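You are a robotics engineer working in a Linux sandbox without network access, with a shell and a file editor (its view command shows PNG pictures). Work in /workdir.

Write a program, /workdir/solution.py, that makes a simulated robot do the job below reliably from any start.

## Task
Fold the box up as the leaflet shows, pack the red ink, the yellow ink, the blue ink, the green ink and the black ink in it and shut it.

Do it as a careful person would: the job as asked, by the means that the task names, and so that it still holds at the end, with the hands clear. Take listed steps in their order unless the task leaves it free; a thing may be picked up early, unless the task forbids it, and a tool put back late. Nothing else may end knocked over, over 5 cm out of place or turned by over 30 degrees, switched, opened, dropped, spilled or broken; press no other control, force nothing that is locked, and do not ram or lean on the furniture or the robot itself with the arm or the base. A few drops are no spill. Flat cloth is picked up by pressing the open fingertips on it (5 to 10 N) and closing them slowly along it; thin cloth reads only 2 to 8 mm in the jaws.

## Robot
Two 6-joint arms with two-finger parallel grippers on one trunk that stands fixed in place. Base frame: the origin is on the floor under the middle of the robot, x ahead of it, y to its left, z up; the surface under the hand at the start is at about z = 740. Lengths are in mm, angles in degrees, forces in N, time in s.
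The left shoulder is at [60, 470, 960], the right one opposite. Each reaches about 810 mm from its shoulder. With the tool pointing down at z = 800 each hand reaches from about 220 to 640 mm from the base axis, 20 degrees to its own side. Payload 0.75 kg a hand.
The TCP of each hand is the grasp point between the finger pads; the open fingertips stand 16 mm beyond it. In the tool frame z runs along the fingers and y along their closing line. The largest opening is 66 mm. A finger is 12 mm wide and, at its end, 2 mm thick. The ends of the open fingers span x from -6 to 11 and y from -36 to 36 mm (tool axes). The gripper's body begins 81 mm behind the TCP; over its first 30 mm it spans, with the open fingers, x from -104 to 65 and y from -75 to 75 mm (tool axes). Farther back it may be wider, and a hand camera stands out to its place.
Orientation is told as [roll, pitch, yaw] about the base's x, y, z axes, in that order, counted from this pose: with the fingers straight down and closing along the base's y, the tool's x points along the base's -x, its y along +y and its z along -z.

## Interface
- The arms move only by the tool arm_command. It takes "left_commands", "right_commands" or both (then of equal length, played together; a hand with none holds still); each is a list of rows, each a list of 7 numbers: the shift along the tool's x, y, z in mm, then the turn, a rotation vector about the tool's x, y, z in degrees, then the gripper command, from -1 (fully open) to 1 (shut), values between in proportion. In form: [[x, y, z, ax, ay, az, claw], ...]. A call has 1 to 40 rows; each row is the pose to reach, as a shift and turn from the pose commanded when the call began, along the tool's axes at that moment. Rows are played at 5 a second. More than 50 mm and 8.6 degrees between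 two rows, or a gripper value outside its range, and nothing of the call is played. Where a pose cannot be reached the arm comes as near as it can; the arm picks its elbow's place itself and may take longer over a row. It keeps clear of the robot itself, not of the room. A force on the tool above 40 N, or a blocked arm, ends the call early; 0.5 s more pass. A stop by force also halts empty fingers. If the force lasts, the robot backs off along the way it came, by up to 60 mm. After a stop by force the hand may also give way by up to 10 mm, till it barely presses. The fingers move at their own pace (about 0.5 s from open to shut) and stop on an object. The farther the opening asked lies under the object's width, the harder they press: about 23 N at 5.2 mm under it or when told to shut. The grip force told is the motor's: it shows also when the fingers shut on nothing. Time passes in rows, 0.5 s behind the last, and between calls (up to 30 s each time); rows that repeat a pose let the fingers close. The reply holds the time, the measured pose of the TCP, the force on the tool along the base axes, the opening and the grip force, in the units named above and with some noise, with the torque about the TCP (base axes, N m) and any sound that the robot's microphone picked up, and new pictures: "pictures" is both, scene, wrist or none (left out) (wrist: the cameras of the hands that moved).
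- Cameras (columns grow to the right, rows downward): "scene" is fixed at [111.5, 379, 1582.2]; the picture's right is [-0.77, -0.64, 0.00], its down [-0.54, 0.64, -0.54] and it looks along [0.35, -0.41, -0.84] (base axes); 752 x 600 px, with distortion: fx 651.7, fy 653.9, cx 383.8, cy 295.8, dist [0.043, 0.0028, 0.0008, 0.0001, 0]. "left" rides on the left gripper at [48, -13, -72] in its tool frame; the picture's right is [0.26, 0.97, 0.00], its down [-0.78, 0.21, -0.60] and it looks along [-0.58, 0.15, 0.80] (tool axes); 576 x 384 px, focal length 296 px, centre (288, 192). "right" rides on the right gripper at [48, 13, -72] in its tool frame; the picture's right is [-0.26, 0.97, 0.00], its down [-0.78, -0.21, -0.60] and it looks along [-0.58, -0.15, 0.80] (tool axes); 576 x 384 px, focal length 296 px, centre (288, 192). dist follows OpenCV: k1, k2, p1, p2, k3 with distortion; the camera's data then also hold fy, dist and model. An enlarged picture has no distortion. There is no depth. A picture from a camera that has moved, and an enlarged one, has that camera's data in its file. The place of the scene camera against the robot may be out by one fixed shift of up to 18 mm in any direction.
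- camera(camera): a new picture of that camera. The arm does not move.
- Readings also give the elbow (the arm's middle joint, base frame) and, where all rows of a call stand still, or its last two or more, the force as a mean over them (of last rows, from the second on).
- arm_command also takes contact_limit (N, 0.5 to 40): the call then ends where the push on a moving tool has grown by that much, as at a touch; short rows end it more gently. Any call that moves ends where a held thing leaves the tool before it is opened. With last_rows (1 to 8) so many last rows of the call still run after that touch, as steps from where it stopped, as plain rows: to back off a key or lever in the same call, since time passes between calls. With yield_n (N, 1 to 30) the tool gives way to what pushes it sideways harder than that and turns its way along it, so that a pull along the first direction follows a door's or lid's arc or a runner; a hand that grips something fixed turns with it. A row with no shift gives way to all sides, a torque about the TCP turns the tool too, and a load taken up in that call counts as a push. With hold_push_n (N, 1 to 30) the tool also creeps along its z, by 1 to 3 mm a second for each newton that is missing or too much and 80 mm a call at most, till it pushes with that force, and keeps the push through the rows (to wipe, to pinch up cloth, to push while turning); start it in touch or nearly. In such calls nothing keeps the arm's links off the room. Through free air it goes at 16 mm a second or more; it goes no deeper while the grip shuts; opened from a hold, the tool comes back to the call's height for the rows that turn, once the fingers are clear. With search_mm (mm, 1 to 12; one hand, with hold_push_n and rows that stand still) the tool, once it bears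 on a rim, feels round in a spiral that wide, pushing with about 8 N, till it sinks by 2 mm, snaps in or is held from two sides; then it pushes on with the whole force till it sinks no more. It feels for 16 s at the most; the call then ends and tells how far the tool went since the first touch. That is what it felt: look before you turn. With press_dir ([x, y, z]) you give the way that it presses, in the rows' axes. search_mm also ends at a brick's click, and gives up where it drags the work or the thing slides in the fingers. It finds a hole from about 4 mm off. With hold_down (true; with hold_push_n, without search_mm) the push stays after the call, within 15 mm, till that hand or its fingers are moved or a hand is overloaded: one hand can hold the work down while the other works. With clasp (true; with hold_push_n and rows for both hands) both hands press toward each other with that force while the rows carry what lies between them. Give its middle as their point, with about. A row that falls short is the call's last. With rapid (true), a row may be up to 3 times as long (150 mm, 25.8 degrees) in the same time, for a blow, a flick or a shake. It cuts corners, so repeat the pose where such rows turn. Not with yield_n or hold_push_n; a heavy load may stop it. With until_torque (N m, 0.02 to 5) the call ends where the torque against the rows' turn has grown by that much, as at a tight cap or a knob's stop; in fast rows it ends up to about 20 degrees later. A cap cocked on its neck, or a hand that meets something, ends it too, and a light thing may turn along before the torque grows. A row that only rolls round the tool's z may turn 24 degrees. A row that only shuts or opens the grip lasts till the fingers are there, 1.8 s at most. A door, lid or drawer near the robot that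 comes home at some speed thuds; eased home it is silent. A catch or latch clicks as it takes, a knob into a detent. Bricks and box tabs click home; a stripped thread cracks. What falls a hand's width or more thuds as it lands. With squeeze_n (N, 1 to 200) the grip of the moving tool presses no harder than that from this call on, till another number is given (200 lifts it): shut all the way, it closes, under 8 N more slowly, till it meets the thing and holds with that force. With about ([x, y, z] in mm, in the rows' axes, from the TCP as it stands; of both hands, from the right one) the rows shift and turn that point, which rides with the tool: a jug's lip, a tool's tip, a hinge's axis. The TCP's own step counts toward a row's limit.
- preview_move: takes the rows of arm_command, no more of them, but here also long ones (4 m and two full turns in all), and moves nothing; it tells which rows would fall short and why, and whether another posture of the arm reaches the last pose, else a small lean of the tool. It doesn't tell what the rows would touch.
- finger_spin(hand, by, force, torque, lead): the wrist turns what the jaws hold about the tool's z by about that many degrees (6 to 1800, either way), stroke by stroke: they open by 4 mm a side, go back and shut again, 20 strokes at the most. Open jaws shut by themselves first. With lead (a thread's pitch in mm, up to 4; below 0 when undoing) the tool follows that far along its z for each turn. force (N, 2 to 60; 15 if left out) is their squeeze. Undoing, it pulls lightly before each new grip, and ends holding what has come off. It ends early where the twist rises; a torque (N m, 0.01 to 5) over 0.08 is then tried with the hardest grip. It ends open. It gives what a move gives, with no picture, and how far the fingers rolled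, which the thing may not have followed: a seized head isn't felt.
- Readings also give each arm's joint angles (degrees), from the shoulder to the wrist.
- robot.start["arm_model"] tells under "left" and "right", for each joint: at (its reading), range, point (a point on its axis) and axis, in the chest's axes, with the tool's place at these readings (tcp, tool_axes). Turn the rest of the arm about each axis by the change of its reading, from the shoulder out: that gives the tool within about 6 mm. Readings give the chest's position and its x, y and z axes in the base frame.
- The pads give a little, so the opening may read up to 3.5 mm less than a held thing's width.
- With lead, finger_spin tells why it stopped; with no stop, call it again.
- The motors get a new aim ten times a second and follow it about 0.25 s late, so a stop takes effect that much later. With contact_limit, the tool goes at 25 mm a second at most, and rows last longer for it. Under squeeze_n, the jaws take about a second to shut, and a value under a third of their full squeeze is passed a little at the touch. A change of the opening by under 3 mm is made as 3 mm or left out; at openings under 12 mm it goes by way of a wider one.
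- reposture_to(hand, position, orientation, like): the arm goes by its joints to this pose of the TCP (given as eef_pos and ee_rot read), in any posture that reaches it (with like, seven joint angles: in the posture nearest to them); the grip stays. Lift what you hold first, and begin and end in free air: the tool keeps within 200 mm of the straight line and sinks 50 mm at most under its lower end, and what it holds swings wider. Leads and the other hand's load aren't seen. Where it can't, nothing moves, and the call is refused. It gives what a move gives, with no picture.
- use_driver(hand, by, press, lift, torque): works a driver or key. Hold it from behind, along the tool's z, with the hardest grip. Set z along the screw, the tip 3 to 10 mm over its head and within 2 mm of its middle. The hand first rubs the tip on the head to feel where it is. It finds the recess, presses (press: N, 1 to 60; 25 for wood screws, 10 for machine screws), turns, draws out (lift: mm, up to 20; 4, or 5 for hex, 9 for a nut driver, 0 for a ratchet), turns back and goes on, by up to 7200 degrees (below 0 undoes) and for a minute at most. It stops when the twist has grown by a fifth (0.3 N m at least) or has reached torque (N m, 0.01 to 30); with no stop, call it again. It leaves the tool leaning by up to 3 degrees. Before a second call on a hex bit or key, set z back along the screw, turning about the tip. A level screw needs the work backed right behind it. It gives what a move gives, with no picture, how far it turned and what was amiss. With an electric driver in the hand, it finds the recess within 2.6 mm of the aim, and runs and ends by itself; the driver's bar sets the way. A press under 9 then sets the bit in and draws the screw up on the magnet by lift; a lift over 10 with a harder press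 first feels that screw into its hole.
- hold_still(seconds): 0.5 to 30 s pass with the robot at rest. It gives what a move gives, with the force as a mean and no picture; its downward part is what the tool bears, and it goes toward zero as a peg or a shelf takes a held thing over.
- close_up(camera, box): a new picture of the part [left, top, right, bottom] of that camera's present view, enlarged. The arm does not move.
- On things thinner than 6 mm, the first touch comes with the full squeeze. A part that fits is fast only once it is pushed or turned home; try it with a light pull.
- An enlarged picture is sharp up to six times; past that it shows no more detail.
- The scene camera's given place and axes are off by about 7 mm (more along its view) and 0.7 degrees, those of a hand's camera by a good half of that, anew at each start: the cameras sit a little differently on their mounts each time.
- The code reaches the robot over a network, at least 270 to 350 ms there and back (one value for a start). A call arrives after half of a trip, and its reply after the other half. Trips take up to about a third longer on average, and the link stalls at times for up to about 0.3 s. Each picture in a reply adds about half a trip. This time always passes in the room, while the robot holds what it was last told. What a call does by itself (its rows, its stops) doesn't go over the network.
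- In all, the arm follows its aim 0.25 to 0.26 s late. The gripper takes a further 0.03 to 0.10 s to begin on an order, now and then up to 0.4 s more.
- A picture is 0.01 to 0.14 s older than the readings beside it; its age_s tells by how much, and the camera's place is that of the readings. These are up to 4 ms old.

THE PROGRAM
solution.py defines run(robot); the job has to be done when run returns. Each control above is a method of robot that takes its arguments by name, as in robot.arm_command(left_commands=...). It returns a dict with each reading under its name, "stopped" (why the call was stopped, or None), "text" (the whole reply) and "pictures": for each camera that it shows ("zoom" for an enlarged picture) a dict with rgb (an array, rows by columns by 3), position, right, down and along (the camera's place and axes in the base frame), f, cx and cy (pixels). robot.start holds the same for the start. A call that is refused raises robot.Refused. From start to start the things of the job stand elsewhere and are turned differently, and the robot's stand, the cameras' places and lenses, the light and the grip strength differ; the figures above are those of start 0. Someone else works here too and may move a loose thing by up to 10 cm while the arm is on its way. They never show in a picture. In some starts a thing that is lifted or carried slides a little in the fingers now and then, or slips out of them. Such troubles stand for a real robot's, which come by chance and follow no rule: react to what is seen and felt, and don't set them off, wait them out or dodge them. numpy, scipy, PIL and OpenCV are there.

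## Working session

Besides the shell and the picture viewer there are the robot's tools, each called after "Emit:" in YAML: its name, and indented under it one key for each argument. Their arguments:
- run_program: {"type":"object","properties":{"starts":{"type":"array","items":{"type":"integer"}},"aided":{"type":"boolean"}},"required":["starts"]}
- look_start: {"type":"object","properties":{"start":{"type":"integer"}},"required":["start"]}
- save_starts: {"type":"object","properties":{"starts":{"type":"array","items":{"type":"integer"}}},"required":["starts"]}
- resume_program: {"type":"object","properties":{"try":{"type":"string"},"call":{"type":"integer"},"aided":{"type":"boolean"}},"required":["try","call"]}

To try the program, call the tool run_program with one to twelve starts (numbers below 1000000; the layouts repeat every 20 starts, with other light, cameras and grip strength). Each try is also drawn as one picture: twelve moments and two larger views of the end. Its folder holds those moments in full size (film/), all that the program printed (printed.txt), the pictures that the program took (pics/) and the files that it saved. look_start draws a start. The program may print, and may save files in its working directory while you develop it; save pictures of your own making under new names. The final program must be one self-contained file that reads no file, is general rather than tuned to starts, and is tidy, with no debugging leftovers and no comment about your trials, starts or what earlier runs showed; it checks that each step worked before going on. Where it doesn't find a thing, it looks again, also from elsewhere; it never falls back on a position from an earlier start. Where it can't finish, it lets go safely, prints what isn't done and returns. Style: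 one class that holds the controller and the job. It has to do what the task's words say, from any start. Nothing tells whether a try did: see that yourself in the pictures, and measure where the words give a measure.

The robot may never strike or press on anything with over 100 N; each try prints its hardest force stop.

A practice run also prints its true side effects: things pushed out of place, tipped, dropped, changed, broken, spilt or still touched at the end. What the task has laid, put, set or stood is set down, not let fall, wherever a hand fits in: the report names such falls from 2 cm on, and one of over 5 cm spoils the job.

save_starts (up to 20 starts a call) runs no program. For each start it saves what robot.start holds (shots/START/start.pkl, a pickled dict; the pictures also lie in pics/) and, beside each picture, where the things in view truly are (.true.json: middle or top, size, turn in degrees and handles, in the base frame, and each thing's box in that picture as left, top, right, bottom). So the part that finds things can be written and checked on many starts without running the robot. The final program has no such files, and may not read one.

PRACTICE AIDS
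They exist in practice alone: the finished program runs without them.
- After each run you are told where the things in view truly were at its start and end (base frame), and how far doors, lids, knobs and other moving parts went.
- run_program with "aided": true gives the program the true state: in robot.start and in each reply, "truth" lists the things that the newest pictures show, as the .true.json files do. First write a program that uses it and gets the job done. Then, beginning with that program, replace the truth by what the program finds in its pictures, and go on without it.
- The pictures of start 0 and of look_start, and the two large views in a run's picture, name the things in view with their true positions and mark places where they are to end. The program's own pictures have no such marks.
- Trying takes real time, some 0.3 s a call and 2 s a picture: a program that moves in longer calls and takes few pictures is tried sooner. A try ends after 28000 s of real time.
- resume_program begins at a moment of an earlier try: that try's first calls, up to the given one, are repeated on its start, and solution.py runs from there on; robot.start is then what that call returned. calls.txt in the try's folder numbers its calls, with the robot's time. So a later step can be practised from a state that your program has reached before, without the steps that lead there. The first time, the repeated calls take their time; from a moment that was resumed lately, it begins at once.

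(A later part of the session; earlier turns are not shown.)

```bash
cd /workdir; ls; cd dev; ls; wc -l parts/*
```

```text
all.png
cmp
dev
geo.py
pics
pr
runs
shots
solution.py
start0
v.png
v2.png
an.py
build.py
con.py
core.py
dall
data11.py
dry.py
e1.py
e2.py
ed.py
geom.py
harness.py
harness_v1.py
lg.py
lib0.py
model.py
o1.py
o2.py
o3.py
o4.py
o5.py
opt.py
parts
parts_v1
parts_v2
parts_v3
sag.py
sag2.py
sag3.py
sag4.py
sag5.py
shots.py
t_cal.py
t_cal2.py
t_cal3.py
t_cal4.py
t_ink.py
t_ink2.py
t_reach.py
t_track.py
tail.py
top.py
tr.py
x1.py
x2.py
x3.py
x4.py
x5.py
x6.py
x7.py
x8.py
x9.py
xl.py
xlid.py
xs.py
  177 parts/00_head.py
  111 parts/05_blank.py
  253 parts/10_arm.py
   77 parts/20_cam.py
  145 parts/30_calib.py
  140 parts/40_track.py
   99 parts/45_inks.py
  114 parts/50_hold.py
  166 parts/60_fold.py
  104 parts/65_lid.py
  145 parts/70_pack.py
  101 parts/75_shut.py
   96 parts/90_job.py
 1728 total
```

```bash
cd /workdir/dev; cat parts/00_head* parts/05_blank* parts/10_arm*
```

```text
"""Folds a roll-end mailer box from its flat blank, packs five ink pots in it and shuts it."""
from collections import Counter, namedtuple
from contextlib import suppress
from itertools import product

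import cv2
import numpy as np
from scipy.ndimage import gaussian_filter, map_coordinates
from scipy.optimize import least_squares, minimize
from scipy.spatial import cKDTree
from scipy.spatial.transform import Rotation

HANDS = ("left", "right")
OTHER = {"left": "right", "right": "left"}
UP = np.array([0.0, 0.0, 1.0])

# Arm: link lengths (mm); joint limits, how far a pose may ask for more, the easy range, and the lag that friction causes (degrees).
UPPER_ARM = np.array([59.55, 0.0, 300.0])
FOREARM = 300.0
WRIST_TO_TCP = 199.7
JOINT_LOW = np.array([-170.0, -100.0, 16.0, -171.0, -101.0, -171.0])
JOINT_HIGH = np.array([170.0, 68.0, 174.0, 171.0, 122.0, 171.0])
JOINT_SLACK = np.array([0.0, 0.0, 0.0, 0.0, 0.0, 20.0])
EASY_LOW = np.array([-165.0, -95.0, 36.0, -105.0, 14.0, -166.0])
EASY_HIGH = np.array([165.0, 67.0, 169.0, 105.0, 117.0, 166.0])
JOINT_SIGN = {"left": np.array([-1, 1, 1, -1, 1, -1]), "right": np.ones(6)}
JOINT_LAG = np.array([0.13, 0.44, 0.3, 0.14, 0.27, 0.13])
JOINT_STIFFNESS = np.array([200.0, 240.0, 300.0, 150.0, 200.0, 20.0])
NOMINAL_TOOL = np.array([[1, 0, 0, 2.3], [0, 1, 0, 0], [0, 0, 1, 16.0], [0, 0, 0, 1]])
FULL_OPEN = 66.0
CARD = 3.0
POT_RADIUS, POT_HEIGHT = 21.0, 21.0
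# How high a pot is carried: over the other pots, and over the box's walls.
LOW_CARRY, HIGH_CARRY = 36.0, 68.0
SETTING_TIME = 7.0
# The table's colour as logarithms of red, green and blue over green.
TABLE_TINT = np.array([-0.16, 0.0, -0.13])
# The part of the table in the arms' reach, as a grid of points.
MAP_STEP = 2.0
TABLE_MAP = np.stack(np.meshgrid(np.arange(180, 760, MAP_STEP), np.arange(-420, 420, MAP_STEP), 0.0, indexing="ij"), -1)[:, :, 0]
INKS = ("red", "yellow", "blue", "green", "black")
# Where a hand looks at the blank from: swivel, dip, roll and distance.
BLANK_LOOKOUTS = ((0, 70, 0, 230), (35, 55, 60, 170), (-40, 60, -70, 170), (0, 45, 100, 150), (20, 75, -100, 130), (-25, 50, 20, 120))
# Where a hand looks for the pots from: x, y and the azimuth of its fingers.
INK_LOOKOUTS = (("left", 430, 90, -70), ("left", 480, 200, -20), ("left", 400, -60, -80), ("left", 330, 150, -110), ("right", 440, -130, 60))
# Where the box's floor lies for each stage of the work, so that both arms reach what they need.
STATIONS = {"far side": (360, -180), "near side": (424, -175), "far ears": (355, -205), "front wall": (345, -185),
            "roll": (340, -100), "lid": (365, -80)}

# A pose of the fingertips, with the opening to have there and the force to push with.
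Waypoint = namedtuple("Waypoint", "pose opening force", defaults=(None, (0.0, 0.0, 0.0)))


def unit(v):
    v = np.asarray(v, float)
    return v / np.linalg.norm(v)


def turn(axis, degrees):
    """Rotation matrix about an axis (0, 1, 2 or a vector)."""
    x, y, z = np.eye(3)[axis] if np.isscalar(axis) else unit(axis)
    cross = np.array([[0, -z, y], [z, 0, -x], [-y, x, 0]])
    a = np.radians(degrees)
    return np.eye(3) + np.sin(a) * cross + (1 - np.cos(a)) * cross @ cross


def pose(rotation=None, position=(0, 0, 0)):
    m = np.eye(4)
    if rotation is not None:
        m[:3, :3] = rotation
    m[:3, 3] = position
    return m


def shift(x=0.0, y=0.0, z=0.0):
    return pose(None, (x, y, z))


def small_pose(v):
    """Pose from a shift (mm) and a rotation vector (degrees)."""
    return pose(Rotation.from_rotvec(v[3:6], degrees=True).as_matrix(), v[:3])


def hinge(point, axis, degrees):
    r = turn(axis, degrees)
    return pose(r, np.asarray(point) - r @ point)


def inverse(m):
    return pose(m[:3, :3].T, -m[:3, :3].T @ m[:3, 3])


def apply(m, points):
    return np.asarray(points, float) @ m[:3, :3].T + m[:3, 3]


def rotation_vector(r):
    return Rotation.from_matrix(r[:3, :3]).as_rotvec(degrees=True)


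def blend(a, b, s):
    r = Rotation.from_rotvec(s * rotation_vector(inverse(a) @ b), degrees=True).as_matrix()
    return pose(a[:3, :3] @ r, a[:3, 3] + s * (b[:3, 3] - a[:3, 3]))


def aim(position, along, closing):
    """Hand pose from the fingertips' place, the way they point and their closing line."""
    z = unit(along)
    y = unit(np.asarray(closing, float) - z * (z @ closing))
    return pose(np.column_stack([np.cross(y, z), y, z]), position)


def heading(azimuth, dip):
    """Unit vector at an azimuth, pointing down by dip degrees."""
    a, d = np.radians([azimuth, dip])
    return np.array([np.cos(a) * np.cos(d), np.sin(a) * np.cos(d), -np.sin(d)])


def facing(azimuth, dip, roll=0.0):
    """Hand attitude with the fingers along a heading; without roll they close along a level line."""
    return aim([0, 0, 0], heading(azimuth, dip), heading(azimuth + 90, 0)) @ pose(turn(2, roll))


def scooping(way, lean, tilt, finger, twist=0.0, opening=FULL_OPEN):
    """Hand pose with one open fingertip at the origin, its inner face turned against `way` and up by `lean`."""
    inward = -turn(2, twist) @ [*way, 0.0]
    face = turn(np.cross(inward, UP), lean) @ inward
    along = turn(face, tilt) @ turn(np.cross(inward, UP), lean) @ -UP
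    return aim([0, 0, 0], along, face * finger) @ shift(y=finger * opening / 2)


def block(low, high, spacing=8.0):
    """Points that fill a block."""
    axes = [np.linspace(a, b, 2 + int(abs(b - a) / spacing)) for a, b in zip(low, high)]
    return np.stack(np.meshgrid(*axes), -1).reshape(-1, 3)


def hand_shape(opening):
    """Points on the fingers and the body of a hand, from the point between the fingertips."""
    fingers = [(x, side * (opening / 2 + y), -back) for side in (-1, 1) for back in np.arange(0, 76, 4.0)
               for x in np.linspace(-4.8 - 0.34 * back, 4.8 + 0.3 * back, 3 + int(back / 12)) for y in (0.09 * back, 2.7 + 0.31 * back)]
    return np.vstack([fingers, block((-24, -75, -125), (20, 75, -97), 14), block((-22, -opening / 2 - 22, -97), (20, opening / 2 + 22, -75), 14),
                      block((-107, -24, -152), (-60, 24, -108), 16), block((20, -25, -110), (64, 25, -84), 14), block((-32, -36, -235), (28, 36, -150), 20)])


def clearance(tree, hand_pose, shape, enough):
    """How far a hand stays from the points of a search tree, up to `enough` mm."""
    return min(tree.query(apply(hand_pose, shape), distance_upper_bound=enough)[0].min(), enough)


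def ramp(value, low, high):
    return np.clip((value - low) / (high - low), 0, 1)


def correlation(a, b):
    a, b = a - a.mean(), b - b.mean()
    return a @ b / np.sqrt((a @ a) * (b @ b) + 1e-9)


def yaw_of(m):
    return np.degrees(np.arctan2(m[1, 0], m[0, 0]))


def wrap(degrees):
    return (degrees + 180.0) % 360.0 - 180.0


class GiveUp(Exception):
    """A step cannot be finished."""


class OutOfReach(GiveUp):
    """A planned pose lies outside the arm's range."""


class Stopped(GiveUp):
    """The robot ended a move early."""


# The blank, lying flat. Origin: under the middle of its floor; y runs from the front to the lid.
HALF_OUTLINE = np.array([
    (0, -173.2), (33, -173.2), (34.8, -176.2), (66.3, -176.2), (68, -173.2), (86, -173.2), (89, -126.4), (89, -120.8),
    (93, -120.8), (93, -75.5), (92, -71.5), (92, -69), (95, -69), (95, -128.7), (127.8, -128.7), (138, -109), (138, -69),
    (139.8, -69), (139.8, 69), (138, 69), (138, 104.5), (128, 124.3), (95, 124.3), (95, 69), (91.5, 69), (91.5, 120.9),
    (87.6, 120.9), (87.6, 127), (95, 128.5), (105.5, 136), (117, 150.5), (127.3, 171), (127.3, 232), (87.6, 247),
    (87.6, 254.5), (82.5, 254.5), (70.7, 293.9)])
OUTLINE = np.vstack([HALF_OUTLINE, (HALF_OUTLINE * [-1, 1])[:0:-1]])
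SLOTS = [np.array([(a, -63.6), (b, -63.6), (b, -68.2), (a, -68.2)]) for a, b in ((32, 69), (-69, -32))]


def edge_points(polygons, spacing, shortest=8.0):
    """Points along the polygons' sides, on the card's upper face, and the outward normals there."""
    points, normals = [], []
    for polygon in polygons:
        for a, b in zip(polygon, np.roll(polygon, -1, 0)):
            length = np.linalg.norm(b - a)
            if length >= shortest:
                way = (b - a) / length
                for s in np.linspace(2.5, length - 2.5, max(2, int(length / spacing))):
                    points.append([*(a + way * s), CARD])
                    normals.append([way[1], -way[0], 0.0])
    return np.array(points), np.array(normals)


def mirrored(half):
    return np.vstack([half, (np.array(half) * [-1, 1])[::-1]])


def side_panels(name, s):
    flip = lambda points: (np.array(points, float) * [s, 1])[::s]
    return {
        f"{name} side": ("floor", (91.5 * s, 0), (s, 0), flip([(91.5, -69), (139.8, -69), (139.8, 69), (91.5, 69)])),
        f"{name} front ear": (f"{name} side", (116 * s, -68), (0, -1), flip([(95, -68), (95, -128.7), (127.8, -128.7), (138, -109), (138, -68)])),
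        f"{name} back ear": (f"{name} side", (116 * s, 68), (0, 1), flip([(95, 68), (138, 68), (138, 104.5), (128, 124.3), (95, 124.3)])),
        f"{name} wing": ("lid", (86.7 * s, 200), (s, 0), flip([(86.7, 127), (95, 128.5), (105.5, 136), (117, 150.5), (127.3, 171), (127.3, 232), (86.7, 247)])),
    }


# Each panel: its parent, a point on its crease, the way it extends from there, and its outline.
PANELS = {
    "floor": (None, (0, 0), (1, 0), mirrored([(91.5, -71.5), (91.5, 71.5)])),
    "front wall": ("floor", (0, -71.5), (0, -1), mirrored([(93, -119.6), (93, -71.5)])),
    "wall top": ("front wall", (0, -119.6), (0, -1), mirrored([(89, -126.4), (89, -119.6)])),
    "inner wall": ("wall top", (0, -126.4), (0, -1), mirrored([(33, -173.2), (34.8, -176.2), (66.3, -176.2), (68, -173.2), (86, -173.2), (89, -126.4)])),
    "back wall": ("floor", (0, 71.5), (0, 1), mirrored([(91.5, 71.5), (91.5, 119.5)])),
    "lid": ("back wall", (0, 119.5), (0, 1), mirrored([(86.7, 119.5), (86.7, 253)])),
    "flap": ("lid", (0, 253), (0, 1), mirrored([(82.9, 253), (70.7, 293.9)])),
    **side_panels("near", 1), **side_panels("far", -1)}


def panel_poses(angles):
    """Where each panel lies in the box's frame, for the creases' angles (0 where none is given)."""
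    poses = {"floor": np.eye(4)}
    for name, (parent, point, way, _) in PANELS.items():
        if parent:
            poses[name] = poses[parent] @ hinge([*point, CARD / 2], np.cross([*way, 0], UP), angles.get(name, 0.0))
    return poses


def panel_map():
    """The flat blank at one pixel to the millimetre, with each panel's number."""
    image = np.full((2 * MAP_CENTRE, 2 * MAP_CENTRE), -1, np.int16)
    for number, (_, _, _, outline) in enumerate(PANELS.values()):
        cv2.fillPoly(image, [np.round(outline + MAP_CENTRE).astype(np.int32)], number)
    return image


def panel_edges():
    """Points on all panels' edges, their outward normals, their panels and the creases they lie on (else 0)."""
    rows = []
    for number, (name, (_, _, _, outline)) in enumerate(PANELS.items()):
        points, normals = edge_points([outline] + SLOTS * (name == "floor"), 4.0, 4.5)
        points[:, 2], crease = CARD / 2, np.zeros(len(points), int)
        for other, (child, (parent, point, way, shape)) in enumerate(PANELS.items()):
            if parent and name in (parent, child):
                along = np.array([way[1], way[0]])
                crease[(np.abs((points[:, :2] - point) @ way) < 1.5) & (points[:, :2] @ along > (shape @ along).min())
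                       & (points[:, :2] @ along < (shape @ along).max())] = other
        rows.append((points, normals, np.full(len(points), number), crease))
    return [np.concatenate(column) for column in zip(*rows)]


def moved_by(name):
    """The creases that a panel hangs on."""
    return [name] + moved_by(PANELS[name][0]) if PANELS[name][0] else []


MAP_CENTRE = 300
PANEL_MAP = panel_map()
EDGE_POINTS, EDGE_NORMALS, EDGE_PANELS, EDGE_CREASES = panel_edges()
CREASES = list(PANELS)[1:]
RANGES = {"back wall": (0, 98), "lid": (-11, 100), "front wall": (0, 98)}
HANGS_ON = np.array([[crease in moved_by(name) for crease in CREASES] for name in PANELS])
SIDES, ENDS = {1: "near", -1: "far"}, {1: "back", -1: "front"}
# The angles of the tray's creases once the tabs are in their slots.
LOCKED = {"front wall": 90.0, "wall top": 82.0, "inner wall": 98.0, "near side": 89.0, "far side": 89.0, "near front ear": 90.0, "far front ear": 90.0}

# The left hand's way in rolling the front wall: the three creases' angles, its lean, opening and push, and its gap to the card.
BENDING = ((48, 4, 3, 40, 30, 0, 6), (60, 9, 7, 36, 30, 2, 3), (70, 15, 12, 32, 32, 3, 3), (80, 22, 17, 28, 36, 4, 3),
           (88, 30, 24, 25, 40, 5, 2), (91, 45, 40, 25, 42, 7, 1))
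EASING = ((90, 30, 5, 25, 40, 0, 3), (65, 25, 5, 30, 34, 0, 4), (48, 25, 5, 30, 34, 0, 12))
ROLLING = ((60, 32, 6, 28, 34, 1, 3), (72, 40, 7, 26, 38, 2, 3), (80, 50, 8, 25, 44, 3, 2), (82, 68, 10, 22, 50, 4, 1),
           (83, 88, 12, 18, 54, 5), (84, 94, 35, 12, 48, 6), (86, 94, 58, 6, 40, 6))
# And on from there till it pinches the wall: its inner fingertip's y and z, its opening, lean and force.
PINCHING = ((-44, 21, 40, 3, (0, -2, 0)), (-39, 14, 40, 0, (0, 2, -3)), (-39, 7, 40, 0, (0, 0, -1)), (-48, 7, 30, 0, (0, -3, 0)),
            (-56, 7, 19, 0, (0, -2, 0)), (-64, 7, 2))
# The pots' places in the box.
SEATS = ((42, 28), (-42, 28), (42, -26), (-42, -26), (0, 1))


class InkBoxPacker:
    """The controller of both arms and the job."""

    def __init__(self, robot):
        self.robot = robot
        self.reading = robot.start
        chest = np.array(robot.start["chest position"])
        self.shoulder = {h: chest + robot.start["arm_model"][h]["point"][1] for h in HANDS}
        self.offset = {h: np.zeros(6) for h in HANDS}
        self.tool = {h: NOMINAL_TOOL for h in HANDS}
        self.mount = {h: inverse(self.read_tcp(h)) @ self.camera_pose(robot.start["pictures"][h]) for h in HANDS}
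        self.command = {h: self.read_tcp(h) for h in HANDS}
        self.goal = {h: self.read_joints(h) for h in HANDS}
        self.lead = {h: np.zeros(6) for h in HANDS}
        self.force = {h: np.zeros(3) for h in HANDS}
        self.opening = {h: FULL_OPEN for h in HANDS}
        self.scene = {k: v for k, v in robot.start["pictures"]["scene"].items() if k != "rgb"}
        self.scene_pose = self.camera_pose(self.scene)
        self.balance = {camera: (0.02, np.zeros(3, np.float32)) for camera in (*HANDS, "scene")}
        self.table, self.leaflet = 740.0, (560.0, 160.0)
        self.box, self.angles, self.set_creases = None, {}, set()
        self.holding, self.wall_grip = {h: None for h in HANDS}, None
        self.inks, self.packed, self.clicks, self.tries = {}, set(), 0, Counter()
        self.bare = np.zeros(TABLE_MAP.shape[:2], np.uint8)

    # ---------------------------------------------------------------- kinematics

    def read_tcp(self, hand):
        r = Rotation.from_euler("xyz", self.reading[hand + "_ee_rot"], degrees=True).as_matrix()
        return pose(r @ np.diag([-1.0, 1.0, -1.0]), self.reading[hand + "_eef_pos"])

    def read_joints(self, hand):
        coarse = np.array(self.reading[hand + "_joint angles"])[[0, 1, 3, 4, 5, 6]] * JOINT_SIGN[hand]
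        fine = self.solve_joints(hand, self.read_tcp(hand), coarse)
        return fine if fine is not None and np.abs(fine - coarse).max() < 0.5 else coarse

    def links(self, hand, q):
        """Elbow, wrist and the pose of the TCP for the joint angles q."""
        r = turn(2, q[0]) @ turn(1, q[1])
        elbow = self.shoulder[hand] + r @ UPPER_ARM
        r = r @ turn(1, q[2])
        wrist = elbow + FOREARM * r[:, 2]
        r = r @ turn(2, q[3]) @ turn(1, q[4]) @ turn(2, q[5])
        return elbow, wrist, pose(r, wrist + WRIST_TO_TCP * r[:, 2])

    def solve_joints(self, hand, tcp, near):
        """The joint angles nearest to `near` that give this TCP pose, or None."""
        w = tcp[:3, 3] - WRIST_TO_TCP * tcp[:3, 2] - self.shoulder[hand]
        span, upper = np.linalg.norm(w), np.linalg.norm(UPPER_ARM)
        if not 60.0 < span < upper + FOREARM:
            return None
        waist = np.degrees(np.arctan2(w[1], w[0]))
        lean = np.arctan2(np.hypot(w[0], w[1]), w[2])
        first = lean - np.arccos((upper**2 + span**2 - FOREARM**2) / (2 * upper * span))
        second = np.degrees(lean + np.arccos((FOREARM**2 + span**2 - upper**2) / (2 * FOREARM * span)))
        first = np.degrees(first - np.arctan2(UPPER_ARM[0], UPPER_ARM[2]))
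        r = (turn(2, waist) @ turn(1, second)).T @ tcp[:3, :3]
        wrist = np.degrees([np.arctan2(r[1, 2], r[0, 2]), np.arccos(np.clip(r[2, 2], -1, 1)),
                            np.arctan2(r[2, 1], -r[2, 0])])
        options = [near[3:] + wrap(o - near[3:]) for o in (wrist, wrist * [1, -1, 1] + [180, 0, 180])]
        return np.r_[waist, first, second - first, min(options, key=lambda o: np.abs(o - near[3:]).sum())]

    def hand_at(self, hand, q):
        """True pose of the point between the fingertips for the joint readings q."""
        return self.links(hand, q + self.offset[hand])[2] @ self.tool[hand]

    def joints_for(self, hand, target, near):
        q = self.solve_joints(hand, target @ inverse(self.tool[hand]), near + self.offset[hand])
        if q is not None:
            q = q - self.offset[hand]
            allowed = np.clip(q, JOINT_LOW, JOINT_HIGH)
            if np.all(np.abs(q - allowed) <= JOINT_SLACK):
                return allowed
        raise OutOfReach(f"the {hand} hand cannot reach {np.round(target[:3, 3])}")

    def where(self, hand):
        return self.hand_at(hand, self.read_joints(hand))

    def target(self, hand):
        return self.hand_at(hand, self.goal[hand])

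    def give(self, hand, q):
        """How far the joints sag under the arm's weight, and how far friction makes them lag (degrees)."""
        elbow, wrist, tcp = self.links(hand, q)
        outward = heading(q[0], 0.0)
        load = outward @ (elbow - self.shoulder[hand] + 0.62 * (wrist - elbow) + 0.1 * (tcp[:3, 3] - wrist)) / 1000.0
        return np.array([0, 0.19 + 3.14 * load, 0.34, 0, 0.07, 0]), JOINT_LAG + [0, 1.87 * max(load, 0.0), 0, 0, 0, 0]

    def strain(self, hand, q, force):
        """How far the joints' aims must lie beyond q for the fingertips to push with this force."""
        elbow, wrist, _ = self.links(hand, q)
        r, axes = np.eye(3), []
        for axis, angle in zip((2, 1, 1, 2, 1, 2), q):
            axes.append(r[:, axis])
            r = r @ turn(axis, angle)
        levers = (self.hand_at(hand, q)[:3, 3] - np.array([self.shoulder[hand]] * 2 + [elbow] + [wrist] * 3)) / 1000.0
        return np.degrees((np.cross(axes, levers) @ force) / JOINT_STIFFNESS)

    # ---------------------------------------------------------------- motion

    def plan(self, hand, waypoints, step):
        """Rows of (joint angles, opening, force) along straight lines through the waypoints."""
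        q, opening, force = self.goal[hand], self.opening[hand], self.force[hand]
        here, rows = self.hand_at(hand, q), []
        for point in waypoints:
            point = point if isinstance(point, Waypoint) else Waypoint(point)
            wider = 0.0 if point.opening is None else point.opening - opening
            harder = np.asarray(point.force, float) - force
            way = inverse(here) @ point.pose
            count = int(np.ceil(max(np.linalg.norm(way[:3, 3]) / step, np.linalg.norm(rotation_vector(way)) / min(5.5, 0.5 * step),
                                    np.linalg.norm(harder) / 6.0, 0.5)))
            for s in np.arange(1, count + 1) / count:
                q = self.joints_for(hand, blend(here, point.pose, s), q)
                rows.append((q, opening + s * wider, force + s * harder))
            here, (_, opening, force) = point.pose, rows[-1]
        return rows

    def plan_swing(self, hand, target, opening=None):
        """Rows straight through joint space to the target, for long moves in free air."""
        start, end, count = self.goal[hand], self.posture(hand, target), 1
        while True:
            qs = [start + (end - start) * i / count for i in range(count + 1)]
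            tcps = [self.links(hand, q)[2] for q in qs]
            ways = [inverse(a) @ b for a, b in zip(tcps, tcps[1:])]
            excess = max(max(np.linalg.norm(w[:3, 3]) / 28.0, np.linalg.norm(rotation_vector(w)) / 6.0) for w in ways)
            excess = max(excess, np.abs(end - start).max() / count / 10.0)
            if excess <= 1.0:
                return [(q, self.opening[hand] if opening is None else opening, np.zeros(3)) for q in qs[1:]]
            count = max(count + 1, int(count * excess))

    def posture(self, hand, target):
        """Joint angles for a pose, with the wrist bent downward."""
        q = self.solve_joints(hand, target @ inverse(self.tool[hand]), np.array([0, 0, 0, 0, 90.0, 0]))
        if q is None:
            raise OutOfReach(f"the {hand} hand cannot reach {np.round(target[:3, 3])}")
        if q[4] < 0:
            q[3:] = wrap(q[3:] * [1, -1, 1] + [180, 0, 180])
        return self.joints_for(hand, target, q)

    def play(self, plans, **options):
        """Plays planned rows, with each joint aimed ahead by its sag, lag and strain."""
        count = max(len(rows) for rows in plans.values())
        plans = {h: rows + rows[-1:] * (count - len(rows)) for h, rows in plans.items()}
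        for first in range(0, count, 40):
            commands = {}
            for hand, rows in plans.items():
                origin, commands[hand + "_commands"] = inverse(self.command[hand]), []
                for q, opening, force in rows[first:first + 40]:
                    sag, lag = self.give(hand, q)
                    aimed = q + self.strain(hand, q, force)
                    change = aimed - self.goal[hand] - self.strain(hand, self.goal[hand], self.force[hand])
                    self.lead[hand] = np.clip(self.lead[hand] + 3.0 * change, -lag, lag)
                    self.goal[hand], self.opening[hand], self.force[hand] = q, opening, force
                    wanted = self.links(hand, aimed + self.lead[hand] - sag)[2]
                    way = inverse(self.command[hand]) @ wanted
                    length = max(1.0, np.linalg.norm(way[:3, 3]) / 46.0, np.linalg.norm(rotation_vector(way)) / 8.0)
                    self.command[hand] = blend(self.command[hand], wanted, 1.0 / length)
                    row = origin @ self.command[hand]
                    claw = float(np.clip(1.0 - 2.0 * opening / FULL_OPEN, -1.0, 1.0))
                    commands[hand + "_commands"].append([*map(float, row[:3, 3]), *map(float, rotation_vector(row)), claw])
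            self.note(self.robot.arm_command(**commands, **options))
            if self.reading["stopped"] or "short by" in self.reading["text"]:
                for hand in HANDS:
                    self.goal[hand], self.command[hand], self.force[hand] = self.read_joints(hand), self.read_tcp(hand), np.zeros(3)
                raise Stopped(self.reading["stopped"] or "a row fell short")

    def move(self, hand, *waypoints, step=24.0, **options):
        return self.play({hand: self.plan(hand, waypoints, step)}, **options)

    def swing(self, hand, target, opening=None):
        return self.play({hand: self.plan_swing(hand, target, opening)})

    def glide(self, hand, places, target):
        """Takes the fingertips through places to a pose, with the wrist's joints turning evenly all the way."""
        start, end = self.goal[hand], self.posture(hand, target)
        path = np.array([self.target(hand)[:3, 3], *places, target[:3, 3]])
        lengths = np.r_[0.0, np.cumsum(np.linalg.norm(np.diff(path, axis=0), axis=1))]
        count, rows = 1 + int(max(lengths[-1] / 16.0, np.abs(end - start).max() / 4.5)), []
        for s in np.arange(1, count + 1) / count:
            q, place = start + s * (end - start), [np.interp(s * lengths[-1], lengths, column) for column in path.T]
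            q[:3] = least_squares(lambda arm: self.hand_at(hand, np.r_[arm, q[3:]])[:3, 3] - place, q[:3], bounds=(JOINT_LOW[:3], JOINT_HIGH[:3])).x
            rows.append((q, self.opening[hand], np.zeros(3)))
        return self.play({hand: rows})

    def grip(self, hand, opening, rows=3, **options):
        return self.play({hand: [(self.goal[hand], opening, self.force[hand])] * rows}, **options)

    def wait(self, seconds):
        self.note(self.robot.hold_still(seconds=seconds))

    def note(self, reply):
        """Keeps a reply's readings, and takes the tray as locked once its tabs are heard to click."""
        self.reading = reply
        clicks = sum(line.count("click") for line in reply["text"].splitlines() if line.startswith("heard"))
        if clicks and self.holding["left"] == "wall":
            self.clicks, self.set_creases = self.clicks + clicks, set(LOCKED)
            self.angles.update(LOCKED)

    def anchor(self, hand):
        """Sends the arm to its goal as an absolute pose, so that the pose which rows count from is known."""
        q = self.goal[hand] - self.give(hand, self.goal[hand])[0]
        self.command[hand], self.lead[hand] = self.links(hand, q)[2], np.zeros(6)
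        angles = Rotation.from_matrix(self.command[hand][:3, :3] @ np.diag([-1.0, 1.0, -1.0])).as_euler("xyz", degrees=True)
        self.note(self.robot.reposture_to(hand=hand, position=self.command[hand][:3, 3].tolist(), orientation=angles.tolist(),
                                          like=np.insert(q * JOINT_SIGN[hand], 2, 0.0).tolist()))

    def within_reach(self, hand, target):
        """The pose, drawn toward the shoulder as far as the arm needs it to be."""
        wrist = apply(target @ inverse(self.tool[hand]), [0, 0, -WRIST_TO_TCP]) - self.shoulder[hand]
        excess = np.hypot(*wrist[:2]) - np.sqrt(max(592.0**2 - wrist[2] ** 2, 1.0))
        return shift(*(-max(excess, 0.0) * unit(wrist[:2]))) @ target

    def at_ease(self, hand, target):
        """Whether the arm reaches a pose with room to spare and with its wrist well bent."""
        try:
            q = self.posture(hand, target)
        except OutOfReach:
            return False
        return np.all(q > EASY_LOW) and np.all(q < EASY_HIGH)

    def raised(self, hand, target, height):
        """The pose lifted to a height over the table."""
        lift = self.table + height - target[2, 3]
        return self.within_reach(hand, shift(z=lift) @ target) if lift > 0 else target

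    def rise(self, hand, height):
        return Waypoint(self.raised(hand, self.target(hand), height))

    def travel(self, hand, target, opening=None, height=120.0):
        """Takes a hand up, over and down to a pose."""
        self.let_go(hand)
        if self.target(hand)[2, 3] < self.table + height - 10:
            self.move(hand, self.rise(hand, height))
        self.swing(hand, self.raised(hand, target, height), opening)
        if self.table + height > target[2, 3] + 1:
            self.move(hand, target)
        self.check_arrival(hand)

    def check_arrival(self, hand):
        """Makes sure that a hand in free air is where it was sent."""
        for _ in range(2):
            if np.linalg.norm((self.where(hand) - self.target(hand))[:3, 3]) < 12.0:
                return
            self.wait(1)
        raise GiveUp(f"the {hand} hand has not arrived")

    def park(self, hand):
        """Takes a hand out to its own side, clear of the work."""
        target = shift(330, np.sign(self.shoulder[hand][1]) * 430, self.table + 260) @ facing(0, 90)
        if np.linalg.norm(self.target(hand)[:3, 3] - target[:3, 3]) > 30:
            self.travel(hand, target, FULL_OPEN, 190)
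```

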